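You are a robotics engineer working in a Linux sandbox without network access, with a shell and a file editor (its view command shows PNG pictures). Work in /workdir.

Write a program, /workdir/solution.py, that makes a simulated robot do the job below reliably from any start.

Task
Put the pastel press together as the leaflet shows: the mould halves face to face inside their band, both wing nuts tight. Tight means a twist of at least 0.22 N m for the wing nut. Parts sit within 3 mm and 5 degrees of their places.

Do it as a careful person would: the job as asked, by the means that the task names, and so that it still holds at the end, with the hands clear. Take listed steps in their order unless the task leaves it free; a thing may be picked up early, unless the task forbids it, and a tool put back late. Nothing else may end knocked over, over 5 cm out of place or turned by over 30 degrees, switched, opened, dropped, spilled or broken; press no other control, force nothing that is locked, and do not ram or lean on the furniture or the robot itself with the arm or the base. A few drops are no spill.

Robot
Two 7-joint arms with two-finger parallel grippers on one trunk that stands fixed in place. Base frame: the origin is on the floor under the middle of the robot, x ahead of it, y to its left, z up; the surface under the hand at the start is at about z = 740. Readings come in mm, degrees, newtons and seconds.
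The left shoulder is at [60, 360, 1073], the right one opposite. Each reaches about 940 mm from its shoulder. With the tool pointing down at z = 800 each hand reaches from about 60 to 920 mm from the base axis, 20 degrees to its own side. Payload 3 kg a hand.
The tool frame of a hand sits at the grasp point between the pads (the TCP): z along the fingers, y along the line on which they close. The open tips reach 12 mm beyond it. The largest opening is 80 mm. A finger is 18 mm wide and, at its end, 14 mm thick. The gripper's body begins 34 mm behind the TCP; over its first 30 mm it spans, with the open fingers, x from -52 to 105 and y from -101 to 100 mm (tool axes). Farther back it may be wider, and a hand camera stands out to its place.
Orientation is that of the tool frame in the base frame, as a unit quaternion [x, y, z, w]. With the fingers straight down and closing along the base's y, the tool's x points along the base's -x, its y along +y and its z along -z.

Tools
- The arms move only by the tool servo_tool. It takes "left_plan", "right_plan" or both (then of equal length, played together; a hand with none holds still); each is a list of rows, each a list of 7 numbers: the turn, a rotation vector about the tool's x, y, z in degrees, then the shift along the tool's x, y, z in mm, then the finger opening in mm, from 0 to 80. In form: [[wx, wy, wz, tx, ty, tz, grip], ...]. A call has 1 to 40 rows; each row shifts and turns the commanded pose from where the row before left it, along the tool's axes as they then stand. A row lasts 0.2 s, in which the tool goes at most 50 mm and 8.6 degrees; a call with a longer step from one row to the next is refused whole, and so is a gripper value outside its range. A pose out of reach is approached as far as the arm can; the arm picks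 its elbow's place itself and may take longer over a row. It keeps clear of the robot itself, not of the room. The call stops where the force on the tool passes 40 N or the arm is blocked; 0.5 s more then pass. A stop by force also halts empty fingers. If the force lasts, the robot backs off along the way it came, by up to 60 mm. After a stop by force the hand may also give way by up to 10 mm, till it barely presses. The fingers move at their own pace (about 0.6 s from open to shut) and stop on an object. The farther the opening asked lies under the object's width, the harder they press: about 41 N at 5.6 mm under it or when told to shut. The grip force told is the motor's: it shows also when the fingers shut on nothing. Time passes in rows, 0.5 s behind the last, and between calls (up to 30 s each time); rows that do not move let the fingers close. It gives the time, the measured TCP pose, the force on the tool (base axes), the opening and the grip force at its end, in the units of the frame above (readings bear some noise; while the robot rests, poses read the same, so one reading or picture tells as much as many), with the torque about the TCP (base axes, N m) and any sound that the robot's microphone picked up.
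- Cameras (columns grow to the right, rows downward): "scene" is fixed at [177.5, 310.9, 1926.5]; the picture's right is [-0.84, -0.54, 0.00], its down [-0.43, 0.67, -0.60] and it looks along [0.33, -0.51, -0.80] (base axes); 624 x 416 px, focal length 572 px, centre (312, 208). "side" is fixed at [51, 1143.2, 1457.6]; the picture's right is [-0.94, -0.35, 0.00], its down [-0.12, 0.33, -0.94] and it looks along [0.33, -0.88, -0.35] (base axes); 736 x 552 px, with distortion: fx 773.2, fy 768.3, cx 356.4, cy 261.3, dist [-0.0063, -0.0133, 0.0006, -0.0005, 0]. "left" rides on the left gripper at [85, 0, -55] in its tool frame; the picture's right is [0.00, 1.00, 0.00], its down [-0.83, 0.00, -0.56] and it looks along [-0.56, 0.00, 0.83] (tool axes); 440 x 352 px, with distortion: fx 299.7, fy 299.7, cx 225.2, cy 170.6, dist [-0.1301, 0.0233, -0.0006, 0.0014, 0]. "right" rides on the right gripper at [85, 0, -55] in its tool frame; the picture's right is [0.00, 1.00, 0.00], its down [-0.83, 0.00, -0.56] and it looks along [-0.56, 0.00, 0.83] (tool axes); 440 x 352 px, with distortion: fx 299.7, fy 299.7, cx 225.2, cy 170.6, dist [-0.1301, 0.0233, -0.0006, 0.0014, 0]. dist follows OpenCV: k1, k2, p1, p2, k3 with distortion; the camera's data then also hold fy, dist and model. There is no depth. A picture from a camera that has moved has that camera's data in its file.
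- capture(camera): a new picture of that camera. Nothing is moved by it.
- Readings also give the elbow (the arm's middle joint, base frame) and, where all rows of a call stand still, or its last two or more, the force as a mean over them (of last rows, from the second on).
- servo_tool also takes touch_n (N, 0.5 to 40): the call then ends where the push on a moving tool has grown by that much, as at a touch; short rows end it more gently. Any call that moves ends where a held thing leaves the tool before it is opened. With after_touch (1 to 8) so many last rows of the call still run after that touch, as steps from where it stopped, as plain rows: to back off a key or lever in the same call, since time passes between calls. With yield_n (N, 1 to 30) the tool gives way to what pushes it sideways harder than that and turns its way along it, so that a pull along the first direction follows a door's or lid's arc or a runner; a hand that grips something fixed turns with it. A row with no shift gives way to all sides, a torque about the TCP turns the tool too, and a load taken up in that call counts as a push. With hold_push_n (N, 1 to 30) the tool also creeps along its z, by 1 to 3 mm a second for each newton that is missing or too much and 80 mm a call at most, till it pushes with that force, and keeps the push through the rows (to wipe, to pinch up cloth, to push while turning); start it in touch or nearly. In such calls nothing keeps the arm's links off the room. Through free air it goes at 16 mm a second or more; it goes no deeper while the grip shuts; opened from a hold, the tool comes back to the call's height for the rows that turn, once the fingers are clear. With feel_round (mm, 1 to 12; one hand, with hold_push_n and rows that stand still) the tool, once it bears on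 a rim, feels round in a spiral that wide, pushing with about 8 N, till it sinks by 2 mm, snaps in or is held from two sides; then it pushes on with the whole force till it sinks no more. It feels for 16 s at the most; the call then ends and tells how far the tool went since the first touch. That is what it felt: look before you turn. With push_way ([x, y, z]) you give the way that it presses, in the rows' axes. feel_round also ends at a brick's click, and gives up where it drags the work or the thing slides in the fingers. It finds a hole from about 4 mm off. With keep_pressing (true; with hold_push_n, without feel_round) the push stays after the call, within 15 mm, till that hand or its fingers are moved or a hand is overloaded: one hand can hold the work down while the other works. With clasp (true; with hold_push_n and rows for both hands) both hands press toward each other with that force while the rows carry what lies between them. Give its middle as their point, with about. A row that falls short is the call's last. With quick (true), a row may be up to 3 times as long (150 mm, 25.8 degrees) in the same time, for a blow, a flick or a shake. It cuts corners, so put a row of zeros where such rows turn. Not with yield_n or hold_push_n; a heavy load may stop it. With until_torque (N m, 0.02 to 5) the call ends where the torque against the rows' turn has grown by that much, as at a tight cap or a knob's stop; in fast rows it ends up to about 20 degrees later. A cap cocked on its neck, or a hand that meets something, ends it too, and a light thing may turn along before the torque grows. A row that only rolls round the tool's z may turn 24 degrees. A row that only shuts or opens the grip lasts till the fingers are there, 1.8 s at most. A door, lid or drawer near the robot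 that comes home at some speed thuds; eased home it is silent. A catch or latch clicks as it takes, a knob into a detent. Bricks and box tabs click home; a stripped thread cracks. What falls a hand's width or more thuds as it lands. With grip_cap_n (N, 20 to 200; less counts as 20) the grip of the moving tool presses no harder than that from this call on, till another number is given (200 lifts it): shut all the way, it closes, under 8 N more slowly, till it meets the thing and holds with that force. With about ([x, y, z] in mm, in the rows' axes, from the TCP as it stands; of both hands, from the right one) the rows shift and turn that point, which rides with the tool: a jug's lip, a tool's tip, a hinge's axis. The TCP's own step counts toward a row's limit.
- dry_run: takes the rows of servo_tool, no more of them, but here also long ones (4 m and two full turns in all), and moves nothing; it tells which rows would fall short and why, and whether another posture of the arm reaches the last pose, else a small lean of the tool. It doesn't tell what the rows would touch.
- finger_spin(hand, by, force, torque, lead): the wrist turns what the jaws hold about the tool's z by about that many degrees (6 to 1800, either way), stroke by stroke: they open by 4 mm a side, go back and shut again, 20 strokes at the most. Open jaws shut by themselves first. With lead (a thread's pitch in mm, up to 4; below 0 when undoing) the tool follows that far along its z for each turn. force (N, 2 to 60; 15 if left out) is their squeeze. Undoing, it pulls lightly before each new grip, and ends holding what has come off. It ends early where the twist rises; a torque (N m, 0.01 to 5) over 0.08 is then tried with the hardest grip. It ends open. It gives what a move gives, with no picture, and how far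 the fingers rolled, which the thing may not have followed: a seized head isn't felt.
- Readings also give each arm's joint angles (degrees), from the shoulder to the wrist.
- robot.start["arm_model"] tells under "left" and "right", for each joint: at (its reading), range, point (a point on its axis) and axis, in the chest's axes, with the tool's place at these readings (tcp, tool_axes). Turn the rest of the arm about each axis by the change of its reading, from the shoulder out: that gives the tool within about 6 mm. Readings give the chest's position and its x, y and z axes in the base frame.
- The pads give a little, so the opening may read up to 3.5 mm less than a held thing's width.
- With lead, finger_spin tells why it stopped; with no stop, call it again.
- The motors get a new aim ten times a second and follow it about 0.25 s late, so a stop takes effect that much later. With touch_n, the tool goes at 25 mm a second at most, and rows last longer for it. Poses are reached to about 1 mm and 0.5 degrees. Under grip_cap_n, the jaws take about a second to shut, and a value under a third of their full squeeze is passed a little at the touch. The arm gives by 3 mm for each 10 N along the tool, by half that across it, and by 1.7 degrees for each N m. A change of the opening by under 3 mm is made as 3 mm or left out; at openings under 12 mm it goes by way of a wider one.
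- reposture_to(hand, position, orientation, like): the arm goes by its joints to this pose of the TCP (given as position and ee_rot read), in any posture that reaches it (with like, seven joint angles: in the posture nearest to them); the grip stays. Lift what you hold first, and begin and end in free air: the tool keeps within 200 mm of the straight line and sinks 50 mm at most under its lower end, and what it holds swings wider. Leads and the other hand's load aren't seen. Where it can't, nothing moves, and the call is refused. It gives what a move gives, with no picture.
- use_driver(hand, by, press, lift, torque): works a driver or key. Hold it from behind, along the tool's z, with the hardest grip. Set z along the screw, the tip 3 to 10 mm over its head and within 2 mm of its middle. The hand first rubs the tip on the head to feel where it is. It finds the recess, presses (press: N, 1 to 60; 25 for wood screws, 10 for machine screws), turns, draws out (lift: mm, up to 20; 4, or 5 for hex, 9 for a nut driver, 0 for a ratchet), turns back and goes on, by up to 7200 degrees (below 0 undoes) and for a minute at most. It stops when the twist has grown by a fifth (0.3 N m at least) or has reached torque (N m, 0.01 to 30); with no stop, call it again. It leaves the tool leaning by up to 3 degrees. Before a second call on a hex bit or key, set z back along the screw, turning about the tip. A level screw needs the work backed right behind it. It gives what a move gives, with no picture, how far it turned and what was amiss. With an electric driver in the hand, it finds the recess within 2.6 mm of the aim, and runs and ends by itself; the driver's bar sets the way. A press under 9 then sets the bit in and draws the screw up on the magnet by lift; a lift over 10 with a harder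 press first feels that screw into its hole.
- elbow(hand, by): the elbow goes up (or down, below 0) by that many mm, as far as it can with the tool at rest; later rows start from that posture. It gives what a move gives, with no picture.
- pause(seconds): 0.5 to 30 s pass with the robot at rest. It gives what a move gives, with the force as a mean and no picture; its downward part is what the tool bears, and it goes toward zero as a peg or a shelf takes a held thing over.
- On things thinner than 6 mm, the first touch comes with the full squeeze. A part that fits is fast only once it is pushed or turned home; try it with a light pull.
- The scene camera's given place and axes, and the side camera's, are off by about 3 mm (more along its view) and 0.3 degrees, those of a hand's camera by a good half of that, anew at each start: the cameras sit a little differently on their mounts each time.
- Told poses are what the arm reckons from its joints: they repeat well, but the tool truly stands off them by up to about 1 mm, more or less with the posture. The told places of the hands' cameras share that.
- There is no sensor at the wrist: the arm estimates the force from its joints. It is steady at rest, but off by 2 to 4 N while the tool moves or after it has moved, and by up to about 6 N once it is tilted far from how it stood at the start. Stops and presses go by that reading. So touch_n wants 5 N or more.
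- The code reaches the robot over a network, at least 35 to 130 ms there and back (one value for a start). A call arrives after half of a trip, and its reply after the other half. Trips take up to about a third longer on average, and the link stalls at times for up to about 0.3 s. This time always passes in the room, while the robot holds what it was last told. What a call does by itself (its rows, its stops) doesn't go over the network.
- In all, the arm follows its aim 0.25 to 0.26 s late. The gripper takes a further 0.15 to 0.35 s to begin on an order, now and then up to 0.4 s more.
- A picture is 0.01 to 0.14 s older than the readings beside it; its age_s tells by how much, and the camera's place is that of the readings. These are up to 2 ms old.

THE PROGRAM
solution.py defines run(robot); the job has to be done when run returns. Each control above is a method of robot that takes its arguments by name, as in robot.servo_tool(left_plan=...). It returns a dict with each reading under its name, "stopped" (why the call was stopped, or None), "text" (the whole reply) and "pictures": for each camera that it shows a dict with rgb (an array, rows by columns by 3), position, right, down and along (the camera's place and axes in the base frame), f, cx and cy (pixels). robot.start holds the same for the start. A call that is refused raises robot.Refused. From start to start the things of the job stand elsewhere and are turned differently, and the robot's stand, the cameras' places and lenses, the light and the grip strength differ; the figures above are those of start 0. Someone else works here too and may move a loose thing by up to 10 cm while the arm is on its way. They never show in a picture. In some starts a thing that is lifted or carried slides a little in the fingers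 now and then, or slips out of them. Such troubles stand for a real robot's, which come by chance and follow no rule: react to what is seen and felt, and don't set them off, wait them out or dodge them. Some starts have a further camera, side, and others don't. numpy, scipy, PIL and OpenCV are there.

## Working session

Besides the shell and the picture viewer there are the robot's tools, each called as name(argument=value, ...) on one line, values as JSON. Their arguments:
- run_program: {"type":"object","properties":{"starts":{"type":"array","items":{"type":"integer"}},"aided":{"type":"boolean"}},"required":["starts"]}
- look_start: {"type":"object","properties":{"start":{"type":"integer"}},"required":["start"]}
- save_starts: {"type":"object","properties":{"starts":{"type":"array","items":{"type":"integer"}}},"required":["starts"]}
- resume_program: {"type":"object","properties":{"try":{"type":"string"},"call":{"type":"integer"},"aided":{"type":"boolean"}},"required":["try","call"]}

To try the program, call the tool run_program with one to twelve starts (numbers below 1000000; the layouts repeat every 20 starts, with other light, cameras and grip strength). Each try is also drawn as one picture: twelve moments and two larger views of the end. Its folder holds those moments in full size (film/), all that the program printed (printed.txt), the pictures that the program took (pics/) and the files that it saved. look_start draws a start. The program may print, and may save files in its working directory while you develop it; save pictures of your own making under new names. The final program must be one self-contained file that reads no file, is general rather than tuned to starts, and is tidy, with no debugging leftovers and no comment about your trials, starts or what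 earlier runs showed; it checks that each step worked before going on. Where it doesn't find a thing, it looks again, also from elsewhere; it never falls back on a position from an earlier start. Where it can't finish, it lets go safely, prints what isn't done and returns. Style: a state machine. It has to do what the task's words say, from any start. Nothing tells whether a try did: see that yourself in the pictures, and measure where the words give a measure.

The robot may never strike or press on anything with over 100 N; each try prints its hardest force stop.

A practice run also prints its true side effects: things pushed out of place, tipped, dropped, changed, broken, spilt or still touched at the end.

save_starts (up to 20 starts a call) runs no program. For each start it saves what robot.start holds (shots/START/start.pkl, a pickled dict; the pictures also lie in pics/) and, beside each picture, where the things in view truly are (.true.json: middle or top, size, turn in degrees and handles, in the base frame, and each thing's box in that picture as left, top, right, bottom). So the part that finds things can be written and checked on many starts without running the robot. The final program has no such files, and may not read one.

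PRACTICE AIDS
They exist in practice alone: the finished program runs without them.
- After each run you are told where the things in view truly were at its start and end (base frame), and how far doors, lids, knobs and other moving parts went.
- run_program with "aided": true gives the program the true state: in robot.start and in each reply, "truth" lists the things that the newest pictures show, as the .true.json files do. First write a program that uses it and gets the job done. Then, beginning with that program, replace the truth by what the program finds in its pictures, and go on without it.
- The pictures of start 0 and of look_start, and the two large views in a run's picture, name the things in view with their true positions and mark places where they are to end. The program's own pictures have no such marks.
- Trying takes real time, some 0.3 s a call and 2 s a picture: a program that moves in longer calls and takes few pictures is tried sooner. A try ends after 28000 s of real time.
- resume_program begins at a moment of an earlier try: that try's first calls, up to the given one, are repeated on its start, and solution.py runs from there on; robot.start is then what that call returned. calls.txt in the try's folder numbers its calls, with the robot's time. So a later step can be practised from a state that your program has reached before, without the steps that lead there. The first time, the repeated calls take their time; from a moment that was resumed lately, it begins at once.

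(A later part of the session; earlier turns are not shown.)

View /workdir/tmp/m.png

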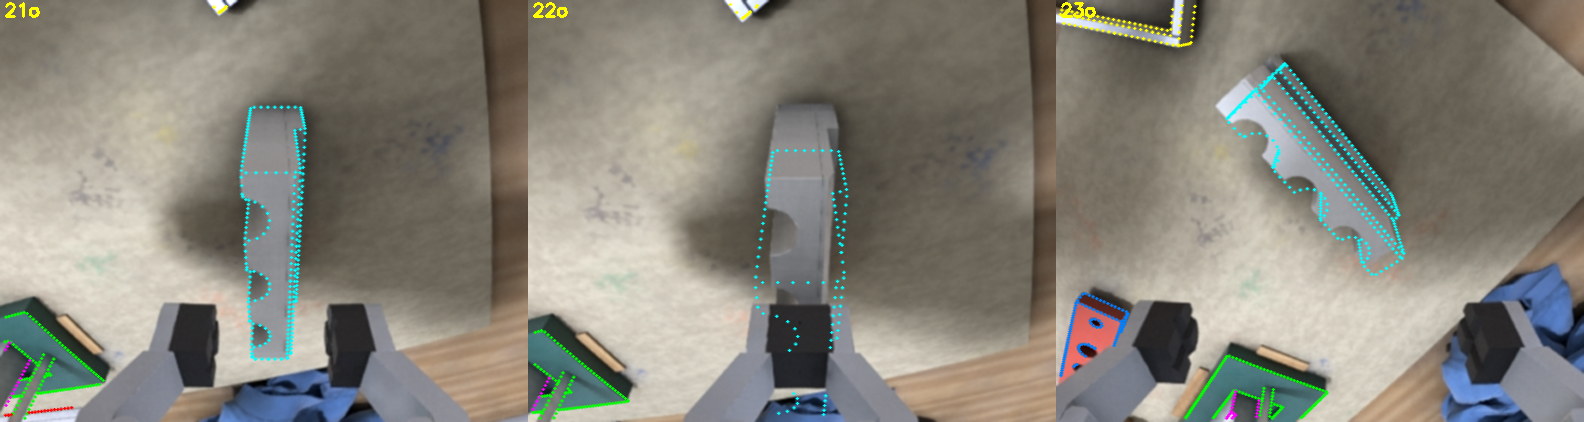

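```bash
cd /workdir; ls; ls src dev; wc -l src/*.py; cat dev/mk.sh dev/lg.sh
```

```text
dev
pics
runs
shots
solution.py
src
start0
tmp
dev:
arm0.py
chk.py
dbg.py
det.py
det2.py
det3.py
dims.py
ex1.py
ex10.py
ex11.py
ex12.py
ex13.py
ex14.py
ex2.py
ex3.py
ex4.py
ex5.py
ex6.py
ex7.py
ex8.py
ex9.py
fing.py
geo.py
hull.py
lg.sh
lib0.py
log.py
mk.sh
models.py
mont.py
plan.py
show.py
st.py
t1.py
ws.py

src:
a_head.py
b_geom.py
c_parts.py
d_view.py
e_bench.py
f_arm.py
g_find.py
h_plan.py
i_job.py
   18 src/a_head.py
  189 src/b_geom.py
  184 src/c_parts.py
  209 src/d_view.py
   82 src/e_bench.py
  239 src/f_arm.py
  146 src/g_find.py
  238 src/h_plan.py
  452 src/i_job.py
 1757 total
#!/bin/bash
cd /workdir; cat src/[a-z]_*.py "$@" > solution.py; python3 -c "import ast;ast.parse(open('solution.py').read())"
#!/bin/bash
# lg.sh RUNGLOB [from-call] [to-call] [all]
cat /workdir/runs/$1*/log.txt | grep -v "look v" | awk -v a=${2:-0} -v b=${3:-99999} '/^STATE/{c=$4} /^  \[/{c=substr($1,2)+0} c>=a && c<=b' | { [ -n "$4" ] && cat || grep -v "^  \["; } | sed 's/ err \[[^]]*\] \[[^]]*\]//; s/\[ */[/g; s/  */ /g; s/array//g; s/(right hand): the force on the tool changed by as much as was asked.*/touch/; s/\([0-9]\.[0-9]\)[0-9]/\1/g; s/ rv \[[^]]*\]//; s/^NOTE //; s/^STATE /> /' | cut -c1-200
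```

```bash
cd /workdir; cat src/a_head.py src/b_geom.py src/c_parts.py
```

```text
"""Assemble the pastel press: mould halves, band, guide, three plungers, bar and two wing nuts.

Parts are found by fitting their edge models to the hand cameras' pictures. Grips and paths are
checked against arm reach and against everything known on the bench. A state machine takes the
leaflet's steps in order, and looks at the result of each before it goes on.
Lengths are in mm, angles in degrees, forces in newtons.
"""
import copy
import itertools
from functools import cache, cached_property
from operator import itemgetter
from typing import NamedTuple

import cv2
import numpy as np
from scipy.spatial.transform import Rotation

first = itemgetter(0)

# ---------------------------------------------------------------------------------- poses

X, Y, Z = np.eye(3)
DOWN = np.diag([-1.0, 1.0, -1.0])


def turn(axis, degrees):
    return Rotation.from_rotvec(np.radians(degrees) * np.asarray(axis, float)).as_matrix()


def pose(p=(0, 0, 0), R=np.eye(3)):
    T = np.eye(4)
    T[:3, :3], T[:3, 3] = R, p
    return T


def inv(T):
    return pose(-T[:3, :3].T @ T[:3, 3], T[:3, :3].T)


def apply(T, points):
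    return np.asarray(points, float) @ T[:3, :3].T + T[:3, 3]


def shifted(T, by):
    return pose(T[:3, 3] + by, T[:3, :3])


def unit(v):
    return v / np.maximum(np.linalg.norm(v, axis=-1, keepdims=True), 1e-9)


def rotvec(R):
    return Rotation.from_matrix(R).as_rotvec(degrees=True)


def angle(a, b):
    return np.degrees(np.arccos(np.clip(unit(a) @ unit(b), -1, 1)))


def heading(v):
    return np.degrees(np.arctan2(v[1], v[0]))


def wrap(degrees, period=360):
    return (degrees + period / 2) % period - period / 2


def swing(a, b):
    """The least rotation that takes direction a to direction b."""
    return turn(unit(np.cross(a, b)), angle(a, b))


def downward(yaw, lean=(0, 0, 0)):
    """Tool axes: fingers down, turned about the vertical, then leaned by a rotation vector."""
    return turn(lean, 1) @ turn(Z, yaw) @ DOWN


def apart(A, B):
    """Distance and angle between two poses."""
    return np.linalg.norm(A[:3, 3] - B[:3, 3]), np.linalg.norm(rotvec(A[:3, :3].T @ B[:3, :3]))


# ---------------------------------------------------------------------------------- shapes

def prism(outline, lo, hi, axis=2):
    """Planes (normal, offset) of a convex outline drawn out along an axis."""
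    across = [k for k in range(3) if k != axis]
    outline = np.array(outline, float)
    side = unit(np.roll(outline, -1, 0) - outline)[:, ::-1] * [1, -1]
    side *= np.sign(np.sum(side * (outline - outline.mean(0)), 1))[:, None]
    planes = np.zeros((len(outline) + 2, 4))
    planes[:-2, across], planes[:-2, 3] = side, np.sum(side * outline, 1)
    planes[-2:, axis], planes[-2:, 3] = (-1, 1), (-lo, hi)
    return planes


def oblong(x0, x1, y0, y1):
    return [(x0, y0), (x1, y0), (x1, y1), (x0, y1)]


def arc(x, y, r, start=0, end=360, pieces=24):
    a = np.radians(np.linspace(start, end, pieces + 1))
    return np.stack([x + r * np.cos(a), y + r * np.sin(a)], 1)


def box(x0, x1, y0, y1, z0, z1):
    return prism(oblong(x0, x1, y0, y1), z0, z1)


def rod(x, y, r, z0, z1):
    return prism(arc(x, y, r, pieces=16)[:-1], z0, z1)


def at(outline, level, axis=2, closed=True):
    """A flat outline as a line in space."""
    line = np.insert(np.array(outline, float), axis, level, axis=1)
    return np.vstack([line, line[:1]]) if closed else line


def cage(outline, lo, hi, axis=2):
    """All edges of a prism."""
    a, b = at(outline, lo, axis), at(outline, hi, axis)
    return [a, b] + [np.array(pair) for pair in zip(a[:-1], b[:-1])]


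def rims(x, y, r, *levels):
    return [at(arc(x, y, r), z, closed=False) for z in levels]


def sample(lines, pitch):
    """Evenly spread points on the lines, and the lines' directions there."""
    points, tangents = [np.zeros((0, 3))], [np.zeros((0, 3))]
    for line in lines:
        line = np.array(line, float)
        step = np.diff(line, axis=0)
        ends = np.concatenate([[0], np.cumsum(np.linalg.norm(step, axis=1))])
        n = max(1, round(ends[-1] / pitch))
        s = (np.arange(n) + 0.5) * ends[-1] / n
        k = np.searchsorted(ends, s) - 1
        points.append(line[k] + unit(step[k]) * (s - ends[k])[:, None])
        tangents.append(unit(step[k]))
    return np.vstack(points), np.vstack(tangents)


def stacked(blocks):
    most = max(len(b) for b in blocks)
    return np.array([np.resize(b, (most, 4)) for b in blocks])


class Shape:
    """Convex solids less convex cuts, with the edges and round sides that a picture shows."""

    def __init__(self, solids, cuts=(), lines=(), rounds=(), pitch=3.0):
        self.solids = stacked(solids)
        self.cuts = stacked(cuts) if len(cuts) else None
        self.points, self.tangents = sample(lines, pitch)
        rings = [(x, y, z, r) for x, y, r, z0, z1 in rounds
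                 for z in np.arange(z0 + pitch / 2, z1, pitch)]
        self.rings = np.array(rings, float).reshape(-1, 4)
        walls = [self.rings[:, :3] + self.rings[:, 3:] * v for v in (X, Y, -X, -Y)]
        self.cloud = np.vstack([self.points] + walls)
        self.middle = (self.cloud.min(0) + self.cloud.max(0)) / 2 if len(self.cloud) else np.zeros(3)
        self.radius = np.linalg.norm(self.cloud - self.middle, axis=1).max(initial=0)

    def distance(self, points):
        """A lower bound of the points' distance from the shape, below zero inside it."""
        def nearest(blocks):
            return (np.tensordot(points, blocks[..., :3], (1, 2)) - blocks[..., 3]).max(2).min(1)
        d = nearest(self.solids)
        return d if self.cuts is None else np.maximum(d, -nearest(self.cuts))

    def encloses(self, points):
        """The share of the points that lie in the shape's bounding box."""
        return np.all((points > self.cloud.min(0) * [1, 1, 0] - 2) & (points < self.cloud.max(0) + 2), 1).mean()

    def hides(self, points, eye):
        """Which of the points the shape hides from the eye."""
        way = eye - points
        length = np.linalg.norm(way, axis=1)
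        way = way / length[:, None]

        def span(blocks, grow):
            room = blocks[..., 3] + grow - np.tensordot(points, blocks[..., :3], (1, 2))
            rate = np.tensordot(way, blocks[..., :3], (1, 2))
            t = room / np.where(np.abs(rate) < 1e-9, 1e-9, rate)
            return (np.where(rate <= -1e-9, t, 0).max(2).clip(0),
                    np.where(rate > -1e-9, t, length[:, None, None]).min(2))
        enter, leave = span(self.solids, -0.15)
        hit = leave > enter
        if self.cuts is not None:
            a, b = span(self.cuts, 0.25)
            hit &= ~((a[:, None] <= enter[..., None]) & (b[:, None] >= leave[..., None])).any(2)
        return hit.any(1)

    def outline(self, eye):
        """The edge points that an eye sees, and the edges' directions, in the shape's own axes."""
        centre, r = self.rings[:, :3], self.rings[:, 3:]
        toward = (eye - centre) * [1, 1, 0]
        cos = r / np.maximum(np.linalg.norm(toward, axis=1, keepdims=True), 1e-6)
        outside = cos[:, 0] < 0.7
        toward, sin = unit(toward), np.sqrt(1 - np.minimum(cos, 1) ** 2)
        sides = [(centre + r * (cos * toward + s * sin * np.cross(Z, toward)))[outside] for s in (1, -1)]
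        points = np.vstack([self.points] + sides)
        tangents = np.vstack([self.tangents, np.tile(Z, (2 * outside.sum(), 1))])
        seen = ~self.hides(points, eye)
        return points[seen], tangents[seen]



# ---------------------------------------------------------------------------------- the kit

# Each part is drawn upright, on its own origin; the bed's x runs through its studs.
STUDS, BORES = (-70, 70), (-31, 0, 31)
STUD_TOP, POCKET_FLOOR, BOARD_THICKNESS = 122, 8, 11


def half_shape():
    profile = [(0, 0), (22, 0), (22, 26), (18, 26), (18, 57.3), (16.2, 60), (0, 60)]
    face = np.vstack([[(-49, 0)], *(arc(x, 0, 8.5, 180, 0, 12) for x in BORES), [(49, 0)]])
    lines = [at(profile, x, 0, False) for x in (-49, 49)] + [at(face, z, closed=False) for z in (0, 60)]
    lines += [[(-49, y, z), (49, y, z)] for y, z in profile[1:-1]]
    lines += [[(x, 0, 0), (x, 0, 60)] for x in [-49, 49] + [b + r for b in BORES for r in (-8.5, 8.5)]]
    solids = [box(-49, 49, 0, 22, 0, 26), prism([(0, 0), (18, 0), *profile[4:]], -49, 49, 0)]
    return Shape(solids, [rod(x, 0, 8.5, -1, 61) for x in BORES], lines)


def band_shape():
    lines = cage(oblong(-54.5, 54.5, -23.5, 23.5), 0, 18) + cage(oblong(-50.3, 50.3, -19.5, 19.5), 0, 18)
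    return Shape([box(-54.5, 54.5, -23.5, 23.5, 0, 18)], [box(-50.3, 50.3, -19.5, 19.5, -1, 19)], lines)


def plate_shape(width, height, holes):
    outline = oblong(-84, 84, -width / 2, width / 2)
    lines = cage(outline, 0, height) + [rim for x, r in holes for rim in rims(x, 0, r, 0, height)]
    return Shape([prism(outline, 0, height)], [rod(x, 0, r, -1, height + 1) for x, r in holes], lines)


def plunger_shape():
    rounds = [(0, 0, 8.25, 0, 34), (0, 0, 12.25, 34, 49.2)]
    lines = rims(0, 0, 8.25, 0) + rims(0, 0, 12.25, 34) + rims(0, 0, 11.2, 50.2)
    return Shape([rod(*r) for r in rounds] + [rod(0, 0, 11.2, 30, 50.2), rod(0, 0, 8.25, 0, 40)], [], lines, rounds, 2.0)


def nut_shape():
    wing = np.array([(8.7, 2.3), (13, 3), (21, 11.1), (22, 19), (18, 23.3), (11.9, 21.2), (7.3, 11.3)])
    wings = [wing, wing * [-1, 1]]
    lines = rims(0, 0, 8.8, 0, 11.3) + rims(0, 0, 4.2, 0, 11.3)
    lines += [at(w, y, 1, False) for w in wings for y in (-2, 2)]
    solids = [rod(0, 0, 8.8, 0, 11.3)] + [prism(w, -2, 2, 1) for w in wings]
    return Shape(solids, [rod(0, 0, 4.2, -1, 12)], lines, [(0, 0, 8.8, 0, 11.3)], 1.5)


def bed_shape():
    studs = [(x, 0, 3.9, 14, STUD_TOP) for x in STUDS]
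    lines = [at(oblong(-90, 90, -45, 45), 14), at(oblong(-50, 50, -23, 23), 14)]
    lines += [rim for x in STUDS for rim in rims(x, 0, 3.9, STUD_TOP)]
    solids = [box(-90, 90, -45, 45, 0, 14)] + [rod(*stud) for stud in studs]
    return Shape(solids, [box(-50, 50, -23, 23, POCKET_FLOOR, 15)], lines, studs)


def leaflet_shape():
    return Shape([prism([(0, 0), (134, 265), (193, 0)], -210, 210, 0)], [],
                 [[(-210, 134, 265), (-210, 0, 0), (210, 0, 0), (210, 134, 265)]], pitch=5.0)


def blocks(*prisms, pitch=6.0):
    """A shape that only has to be kept clear of, from the arguments of its prisms."""
    return Shape([prism(*p) for p in prisms], [], [line for p in prisms for line in cage(*p)], pitch=pitch)


# The board carries the bed's cleats, two rests for the guide and three sockets. In the bed's axes:
BOARD = oblong(-380, 380, -220, 100)
GROUND = Shape([prism(BOARD, -BOARD_THICKNESS, 0), box(-1500, 1500, -1000, 1000, -60, -BOARD_THICKNESS)])
FITTINGS = [blocks((oblong(-100, 100, -22, 22), 0, 7), (oblong(-44, 44, -56, 56), 0, 7)),
            blocks(*((oblong(x - 6, x + 6, -160, -130), 0, 7.5) for x in (-52, 52))),
            blocks(*((arc(x, 45, 14, pieces=8)[:-1], 0, 14) for x in (190, 255, 320)))]
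CLOTH = blocks(([(110, -11), (118, 55), (175, 125), (300, 125), (300, -11)], -230, -110, 0),
               ([(125, -11), (175, 65), (300, 65), (300, -11)], -300, -80, 0), pitch=12.0)

# The edges of an open finger as the hand's own camera sees them, in the tool's axes.
FINGER_EDGES = np.array([
    [(9.13, 49.30, 7.00), (9.23, 49.30, -5.00)], [(7.44, 47.02, 10.43), (7.28, 41.04, 10.44)],
    [(8.00, 47.93, -6.35), (-6.00, 47.94, -6.32)], [(-8.18, 45.92, -6.01), (-9.25, 41.17, -5.32)],
    [(8.89, 54.33, 7.00), (8.89, 54.44, -4.70)], [(9.10, 55.87, -6.61), (9.80, 61.25, -15.78)],
    [(-8.89, 48.52, -7.07), (-9.37, 52.33, -13.80)], [(9.21, 48.24, -6.87), (10.15, 54.97, -18.51)]])
FINGERS = Shape([box(-20, 20, -100, 100, -200, -100)], [], [*FINGER_EDGES, *FINGER_EDGES * [1, -1, 1]], pitch=1.5)
HOUSING = blocks(([(-22, -33), (22, -33), (33, -110), (-33, -110)], -103, 103, 1),
                 (oblong(-54, -20, -83, -43), -18, 18, 1),
                 ([(97, -47), (72, -62), (91, -85), (114, -69)], -18, 18, 1),
                 ([(28, -99), (31, -88), (85, -67), (88, -78)], -6, 6, 1),
                 (arc(0, 0, 50, pieces=8)[:-1], -160, -108),
                 (arc(0, 0, 70, pieces=8)[:-1], -270, -160), pitch=9.0)


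@cache
def jaws(opening):
    profiles = [np.array([(0, 12), (14.4, 12), (14.4, -7), (0, -7)]),
                np.array([(7, -7), (16, -7), (27, -22), (27, -34), (7, -34)])]
    return blocks(*(((p + [opening / 2, 0]) * [side, 1], -half, half, 0)
                    for p, half in zip(profiles, (9, 10.5)) for side in (1, -1)), pitch=4.0)


class Grip(NamedTuple):
    """The tool's pose in a part's axes, the part's width between the pads, and how second-rate it is."""
    tool: np.ndarray
    width: float
    cost: float


def grips(points, width, yaw=0, tilts=(0,), leans=(0,), depths=(3,), cost=0.0):
    """Grips on points of a part. The tool tilts about the line on which it closes and leans across
    it; depth is how far the point lies beyond the TCP. Earlier points and depths are preferred."""
    found = []
    for (i, point), (k, depth), tilt, lean, flip in itertools.product(
            enumerate(points), enumerate(depths), tilts, leans, (0, 180)):
        R = downward(yaw) @ turn(Y, tilt) @ turn(X, lean) @ turn(Z, flip)
        found.append(Grip(pose(point - depth * R[:, 2], R), width, cost + 2 * i + 3 * k + 2 * abs(lean)))
    return found


def both_ways(*values):
    return sorted({*values, *(-v for v in values)}, key=abs)


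def plunger_grips():
    """Grips across the head at all tilts and, for a plunger that lies cramped with its y up, end to
    end and across the stem."""
    head = [g for tilt in range(0, 121, 8)
            for g in grips([(0, 0, 42)], 24, 90, both_ways(tilt), depths=(6,), cost=abs(tilt - 44) / 5)]
    ends = grips([(0, -25, 4)], 51, 0, both_ways(0, 12, 24, 36), depths=(4,), cost=20)
    stem = grips([(0, 0, 19), (0, 0, 11)], 16.5, 90, both_ways(72, 84, 96, 108), both_ways(0, 11), (8,), 30)
    return (head + [g._replace(tool=pose(R=turn(X, -83)) @ g.tool) for g in ends]
            + [g._replace(tool=g.tool @ pose(R=turn(Z, a)), cost=g.cost + abs(a)) for g in stem for a in both_ways(0, 10)])


def nut_grips():
    """Grips across the wing tips of a lying nut."""
    return [g for tilt in (65, 60, 70, 80, 90, 100, 110, 120)
            for g in grips([(0, 0, 15.7)], 43, 90, both_ways(tilt), depths=(0,), cost=abs(tilt - 65) / 2)]


def flipped(height):
    """The poses in which a plate or frame is the same as before."""
    return [pose([0, 0, height * (R[2, 2] < 0)], R) for R in (np.eye(3), turn(Z, 180), turn(X, 180), turn(Y, 180))]


class Kind(NamedTuple):
    """A sort of part. Twins are the turns that leave it alike and stances the ways in which it may lie
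    about. Seats are its poses in the press, which it first meets entry mm higher up. It is built in
    with one of its grips; spare grips only serve to move it or stand it up, with up to slack degrees
    left for it to rock upright by itself."""
    name: str
    shape: Shape
    twins: list
    stances: list
    seats: list = ()
    entry: float = 0
    grips: list = ()
    spare_grips: list = ()
    slack: float = 0


UPRIGHT, ON_SIDE = np.eye(3), turn(X, 90)
ALL_ROUND = [pose(R=turn(Z, a)) for a in range(0, 360, 15)]

BED = Kind("bed", bed_shape(), ALL_ROUND[::12], [UPRIGHT])
LEAFLET = Kind("leaflet", leaflet_shape(), [pose()], [UPRIGHT])
HALF = Kind("mould half", half_shape(), [pose()], [UPRIGHT],
            [pose([0, 0, POCKET_FLOOR], turn(Z, a)) for a in (180, 0)], 6,
            grips([(x, 9, 51) for x in both_ways(15.5)], 18, 0, both_ways(0, 10)),
            grips([(x, 9, 51) for x in both_ways(15.5, 42)], 18, 0, both_ways(0, 12, 25, 38), both_ways(0, 8, 15)))
BAND = Kind("band", band_shape(), flipped(18), [UPRIGHT], [pose([0, 0, 34])], 34,
            grips([(x, 0, 11) for x in both_ways(0, 15, 25)], 47, 0, both_ways(0, 10), depths=(4, 7)),
            grips([(x, 0, 11) for x in both_ways(0, 20, 40)], 47, 0, both_ways(0, 15, 30), depths=(7, 10)))
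GUIDE = Kind("guide", plate_shape(36, 10, [(x, 4.6) for x in STUDS] + [(x, 8.6) for x in BORES]),
             flipped(10), [UPRIGHT], [pose([0, 0, 68])], 54,
             grips([(x, 0, 5) for x in both_ways(0, 12, 24)], 36, 0, both_ways(0, 10), depths=(8, 9)),
             grips([(x, 0, 5) for x in both_ways(0, 20, 40)], 36, 0, both_ways(0, 15), depths=(9, 10)))
PLUNGER = Kind("plunger", plunger_shape(), ALL_ROUND[:12], [UPRIGHT, turn(X, 83)],
               [pose([x, 0, 44], turn(Z, 90)) for x in BORES], 34,
               grips([(0, 0, 42)], 24, 90, depths=(4, 7)),
               plunger_grips(), 4)
BAR = Kind("bar", plate_shape(26, 14, [(x, 4.6) for x in STUDS]), flipped(14), [UPRIGHT], [pose([0, 0, 94])], 28,
           grips([(x, 0, 8) for x in both_ways(0, 12, 24)], 26, 0, both_ways(0, 10), depths=(6, 8)),
           grips([(x, 0, 8) for x in both_ways(0, 20, 40)], 26, 0, both_ways(0, 15), depths=(8, 10)))
NUT = Kind("wing nut", nut_shape(), ALL_ROUND[::12],
           [UPRIGHT, ON_SIDE @ turn(Z, 17), ON_SIDE @ turn(Z, -17), turn(X, 120)],
           [pose([x, 0, 108], turn(Z, 110)) for x in STUDS], 14,
           grips([(0, 0, 16)], 43, 90, depths=(0, 4, 8))[::2],
           nut_grips(), 22)
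KIT = [HALF, BAND, GUIDE, PLUNGER, BAR, NUT]
```

```bash
cd /workdir; cat src/f_arm.py
```

```text
# ---------------------------------------------------------------------------------- arms

def yaw_and_lean(R):
    leaned = swing(-Z, R[:, 2])
    return heading((leaned.T @ R @ DOWN)[:, 0]), rotvec(leaned)


def between(A, B, winding=0, step=35.0, turn_step=7.5):
    """Tool poses on the straight way from A to B; winding adds whole turns of yaw."""
    (yaw0, lean0), (yaw1, lean1) = yaw_and_lean(A[:3, :3]), yaw_and_lean(B[:3, :3])
    spin, way = wrap(yaw1 - yaw0) + 360 * winding, B[:3, 3] - A[:3, 3]
    swept = abs(spin) + np.linalg.norm(lean1 - lean0)
    n = int(max(1, np.ceil(np.linalg.norm(way) / step), np.ceil(swept / turn_step)))
    return [pose(A[:3, 3] + s * way, downward(yaw0 + s * spin, lean0 + s * (lean1 - lean0)))
            for s in np.arange(1, n + 1) / n]


class Kinematics:
    """One arm's joints, to tell beforehand which poses and paths it can follow."""

    def __init__(self, start, side):
        model = start["arm_model"][side]
        chest = pose(start["chest position"], np.array(start["chest axes"]).T)
        self.zero, self.limits = np.array(model["at"]), np.array(model["range"])
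        self.points = apply(chest, model["point"])
        self.axes = unit(np.array(model["axis"]) @ chest[:3, :3].T)
        axes = Rotation.from_matrix(np.array(model["tool_axes"]).T).as_matrix()
        self.tool = chest @ pose(model["tcp"], axes)
        self.shoulder = self.points[0]

    def forward(self, q):
        """The tool's pose, its Jacobian and the joints' places."""
        turns = Rotation.from_rotvec(self.axes * np.radians(q - self.zero)[:, None]).as_matrix()
        R, p, axes, points = np.eye(3), np.zeros(3), [], []
        for axis, point, Q in zip(self.axes, self.points, turns):
            axes.append(R @ axis)
            points.append(R @ point + p)
            R, p = R @ Q, p + R @ (point - Q @ point)
        T, axes, points = pose(p, R) @ self.tool, np.array(axes), np.array(points)
        return T, np.hstack([np.radians(np.cross(axes, T[:3, 3] - points)), 5 * axes]).T, points

    def wrist(self, T):
        """Where the wrist is for a tool pose, from the shoulder."""
        return T[:3, 3] - 207 * T[:3, 2] - self.shoulder

    def posture(self, T):
        """The elbow-up joint angles for a pose; None if it is out of easy reach."""
        if np.linalg.norm(self.wrist(T)) > 805 or T[1, 3] * np.sign(self.shoulder[1]) < -280:
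            return None
        q = np.array([heading(self.wrist(T)) * np.sign(self.axes[0, 2]), 25, 0, 100, 0, 55, 0.0])
        now, J, _ = self.forward(q)
        q[6] = (yaw_and_lean(T[:3, :3])[0] - yaw_and_lean(now[:3, :3])[0]) * np.sign(J[5, 6])
        for _ in range(16):
            now, J, points = self.forward(q)
            miss = np.concatenate([T[:3, 3] - now[:3, 3], 5 * rotvec(T[:3, :3] @ now[:3, :3].T)])
            if np.linalg.norm(miss) < 1:
                middle = self.limits[6].mean()
                q[6] = middle + wrap(q[6] - middle)
                free = np.all((q > self.limits[:, 0] + 8) & (q < self.limits[:, 1] - 8))
                bent = np.linalg.norm(points[4] - self.shoulder) < 712 and q[3] > 30
                return q if free and bent and q[5] > -12 and abs(q[4]) < 110 and abs(q[2]) < 70 else None
            step = J.T @ np.linalg.solve(J @ J.T + 0.02 * np.eye(6), miss)
            q = q + step * min(1, 25 / np.abs(step).max())
        return None

    def raised(self, T, height):
        """A pose lifted to at least a height, and drawn in as far as the arm's reach asks."""
        rise = max(0, height - T[2, 3])
        reach = max(780, np.linalg.norm(self.wrist(T)) - rise / 5)
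        x, y, z = self.wrist(T) + rise * Z
        shrink = min(0, np.sqrt((reach ** 2 - z * z) / (x * x + y * y)) - 1)
        return shifted(T, [shrink * x, shrink * y, rise])

    def winding(self, A, q, B):
        """The whole turns of yaw to add on the way from A, in posture q, to B, for the wrist's range."""
        spin = wrap(yaw_and_lean(B[:3, :3])[0] - yaw_and_lean(A[:3, :3])[0])
        swept = wrap(heading(self.wrist(B)) - heading(self.wrist(A)))
        end = self.posture(B)
        last = self.limits[6].mean() if end is None else end[6] + end[4] * np.cos(np.radians(end[5]))
        roll = last - q[6] - q[4] * np.cos(np.radians(q[5]))
        return round((roll * np.sign(self.forward(q)[1][5, 6]) + swept - spin) / 360)


PARKED = {"left": (420, 300, 1030), "right": (420, -620, 1030)}
HEADROOM = Shape([box(-1500, 1500, -1000, 1000, -60, 54)])
APPROACH = 45


class Setback(Exception):
    """A step didn't go as it should."""


def backed(T, by):
    return T @ pose([0, 0, -by])


def hand(T, opening):
    return [(HOUSING, T), (jaws(round(opening)), T)]


class Arm:
    """One arm with its camera. aim is the pose last commanded and tool the pose measured;
    held lists the parts in the fingers, each with its pose in the tool's axes."""

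    def __init__(self, robot, side, bench):
        self.robot, self.side, self.bench = robot, side, bench
        self.kin = Kinematics(robot.start, side)
        self.held, self.opening = {}, 80.0
        self.read(robot.start)
        self.aim = self.tool
        self.mount, self.parked = MOUNT, pose(PARKED[side], DOWN)
        self.offset = (self.tool - told_frame(robot.start["pictures"][side]) @ inv(MOUNT))[:3, 3]

    def read(self, reply):
        def value(name):
            return np.array(reply[f"{self.side}_{name}"], float)
        self.place(pose(value("position"), Rotation.from_quat(value("ee_rot")).as_matrix()))
        self.force, self.torque = value("ft_force"), value("ft_torque")
        self.gap, self.joints = float(value("finger_gap")), value("joint angles")
        self.stopped = reply.get("stopped")

    def place(self, tool):
        self.tool = tool
        for part, T in self.held.items():
            part.pose = tool @ T

    def servo(self, path, **options):
        """Follow the poses; False if the move was stopped."""
        for k in range(0, len(path), 40):
            rows = []
            for T in path[k:k + 40]:
                step, self.aim = inv(self.aim) @ T, T
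                rows.append([*map(float, rotvec(step[:3, :3])), *map(float, step[:3, 3]), float(self.opening)])
            self.read(self.robot.servo_tool(**{self.side + "_plan": rows}, **options))
            if self.stopped:
                break
        if self.stopped or max(apart(self.aim, self.tool)) > 4:
            self.aim = self.tool
            return False
        return True

    def move(self, T, step=15.0):
        """Go straight to a pose, reckoned from where the tool really is."""
        self.aim = self.tool
        self.servo(between(self.aim, T, step=step) + [T])

    def feel(self, way, distance, force=7, step=2.0):
        """Go along a direction till something holds the tool up twice running. Gives the way left."""
        end = self.tool[:3, 3] @ way + distance
        for _ in range(5):
            before = self.tool[:3, 3] @ way
            goal = shifted(self.aim, (end - before) * way)
            if self.servo(between(self.aim, goal, step=step), touch_n=force):
                break
            if not before + 1.5 < self.tool[:3, 3] @ way < end - 1:
                break
        return end - self.tool[:3, 3] @ way

    def slide_in(self, level):
        """Lower the tool to a level; where the held part catches, feel round for its hole."""
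        for tries_left in (2, 1, 0):
            if self.feel(-Z, self.tool[2, 3] - level + 2) < 4:
                return True
            caught = self.tool[2, 3]
            if tries_left:
                self.servo([self.aim] * 2, hold_push_n=10, feel_round=3, push_way=[*map(float, -self.aim[2, :3])])
                self.aim = self.tool
            if self.tool[2, 3] > caught - 1.5:
                break
        return False

    def set_opening(self, opening):
        self.opening = opening
        self.servo([self.aim])

    def back_off(self, distance=APPROACH):
        self.move(backed(self.aim, distance), 10)

    def bodies(self, T):
        opening = self.gap if self.held else max(self.gap, self.opening)
        return hand(T, opening) + [(part.kind.shape, T @ H) for part, H in self.held.items()]

    def route(self, goal):
        """The lowest clear way to a pose: up, across and down. None if there is none."""
        obstacles = self.bench.obstacles(*self.held)
        far = self.bench.bed is not None and np.linalg.norm((goal - self.tool)[:2, 3]) > 60
        headroom = [(HEADROOM, self.bench.bed.pose)] if far else []

        def clear(path, room, extra=()):
            return all(clearance(self.bodies(T), [*extra, *obstacles]) > room for T in path)
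        low, high = sorted((self.aim[2, 3], goal[2, 3]))
        winding = self.kin.winding(self.tool, self.joints, goal)
        for height in [low, *np.arange(high, max(high, 1080) + 25, 25)]:
            a, b = self.kin.raised(self.aim, height), self.kin.raised(goal, height)
            up, down = between(self.aim, a, step=15), between(b, goal, step=15)
            across = between(a, b, winding, step=25)
            if clear(across, 9, headroom) and clear(up[1:] + down, 1):
                return up + [a] + across + [b] + down + [goal]
        return None

    def travel(self, goal):
        """Go to a pose by a clear way, if need be by way of the arm's parking place."""
        self.aim = pose(self.tool[:3, 3], self.aim[:3, :3])
        path = self.route(goal)
        if path is None and goal is not self.parked:
            self.travel(self.parked)
            path = self.route(goal)
        if path is None:
            raise Setback("there is no clear way")
        if not self.servo(path):
            raise Setback(f"the {self.side} arm didn't get there: {self.stopped or 'out of reach'}")

    def look(self):
        picture = self.robot.capture(camera=self.side)["pictures"][self.side]
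        self.place(shifted(told_frame(picture) @ inv(MOUNT), self.offset))
        return View(picture, self.tool, self.mount, jaws(round(self.gap)))

    def can_go(self, T):
        return self.kin.posture(T) is not None and self.route(T) is not None

    def look_from(self, T):
        self.travel(T)
        return self.look()

    def calibrate(self, views):
        """Learn how the camera sits on the hand from views with open fingers, and correct them."""
        mounts = [mount for mount in map(true_mount, views) if mount is not None]
        if mounts:
            turns = [rotvec(mount[:3, :3] @ MOUNT[:3, :3].T) for mount in mounts]
            self.mount = pose(np.median(mounts, 0)[:3, 3], turn(np.median(turns, 0), 1) @ MOUNT[:3, :3])
        for view in views:
            view.frame = view.tool @ self.mount

    def aimed_at(self, point, distance, yaw, slant):
        """The tool pose whose camera looks at a point, slanted from the vertical toward its yaw."""
        way = turn(Z, yaw) @ turn(Y, -slant) @ -Z
        R = downward(yaw, turn(Z, yaw) @ Y * (28 - slant))
        return pose(point - distance * way - R @ self.mount[:3, 3], R)
```

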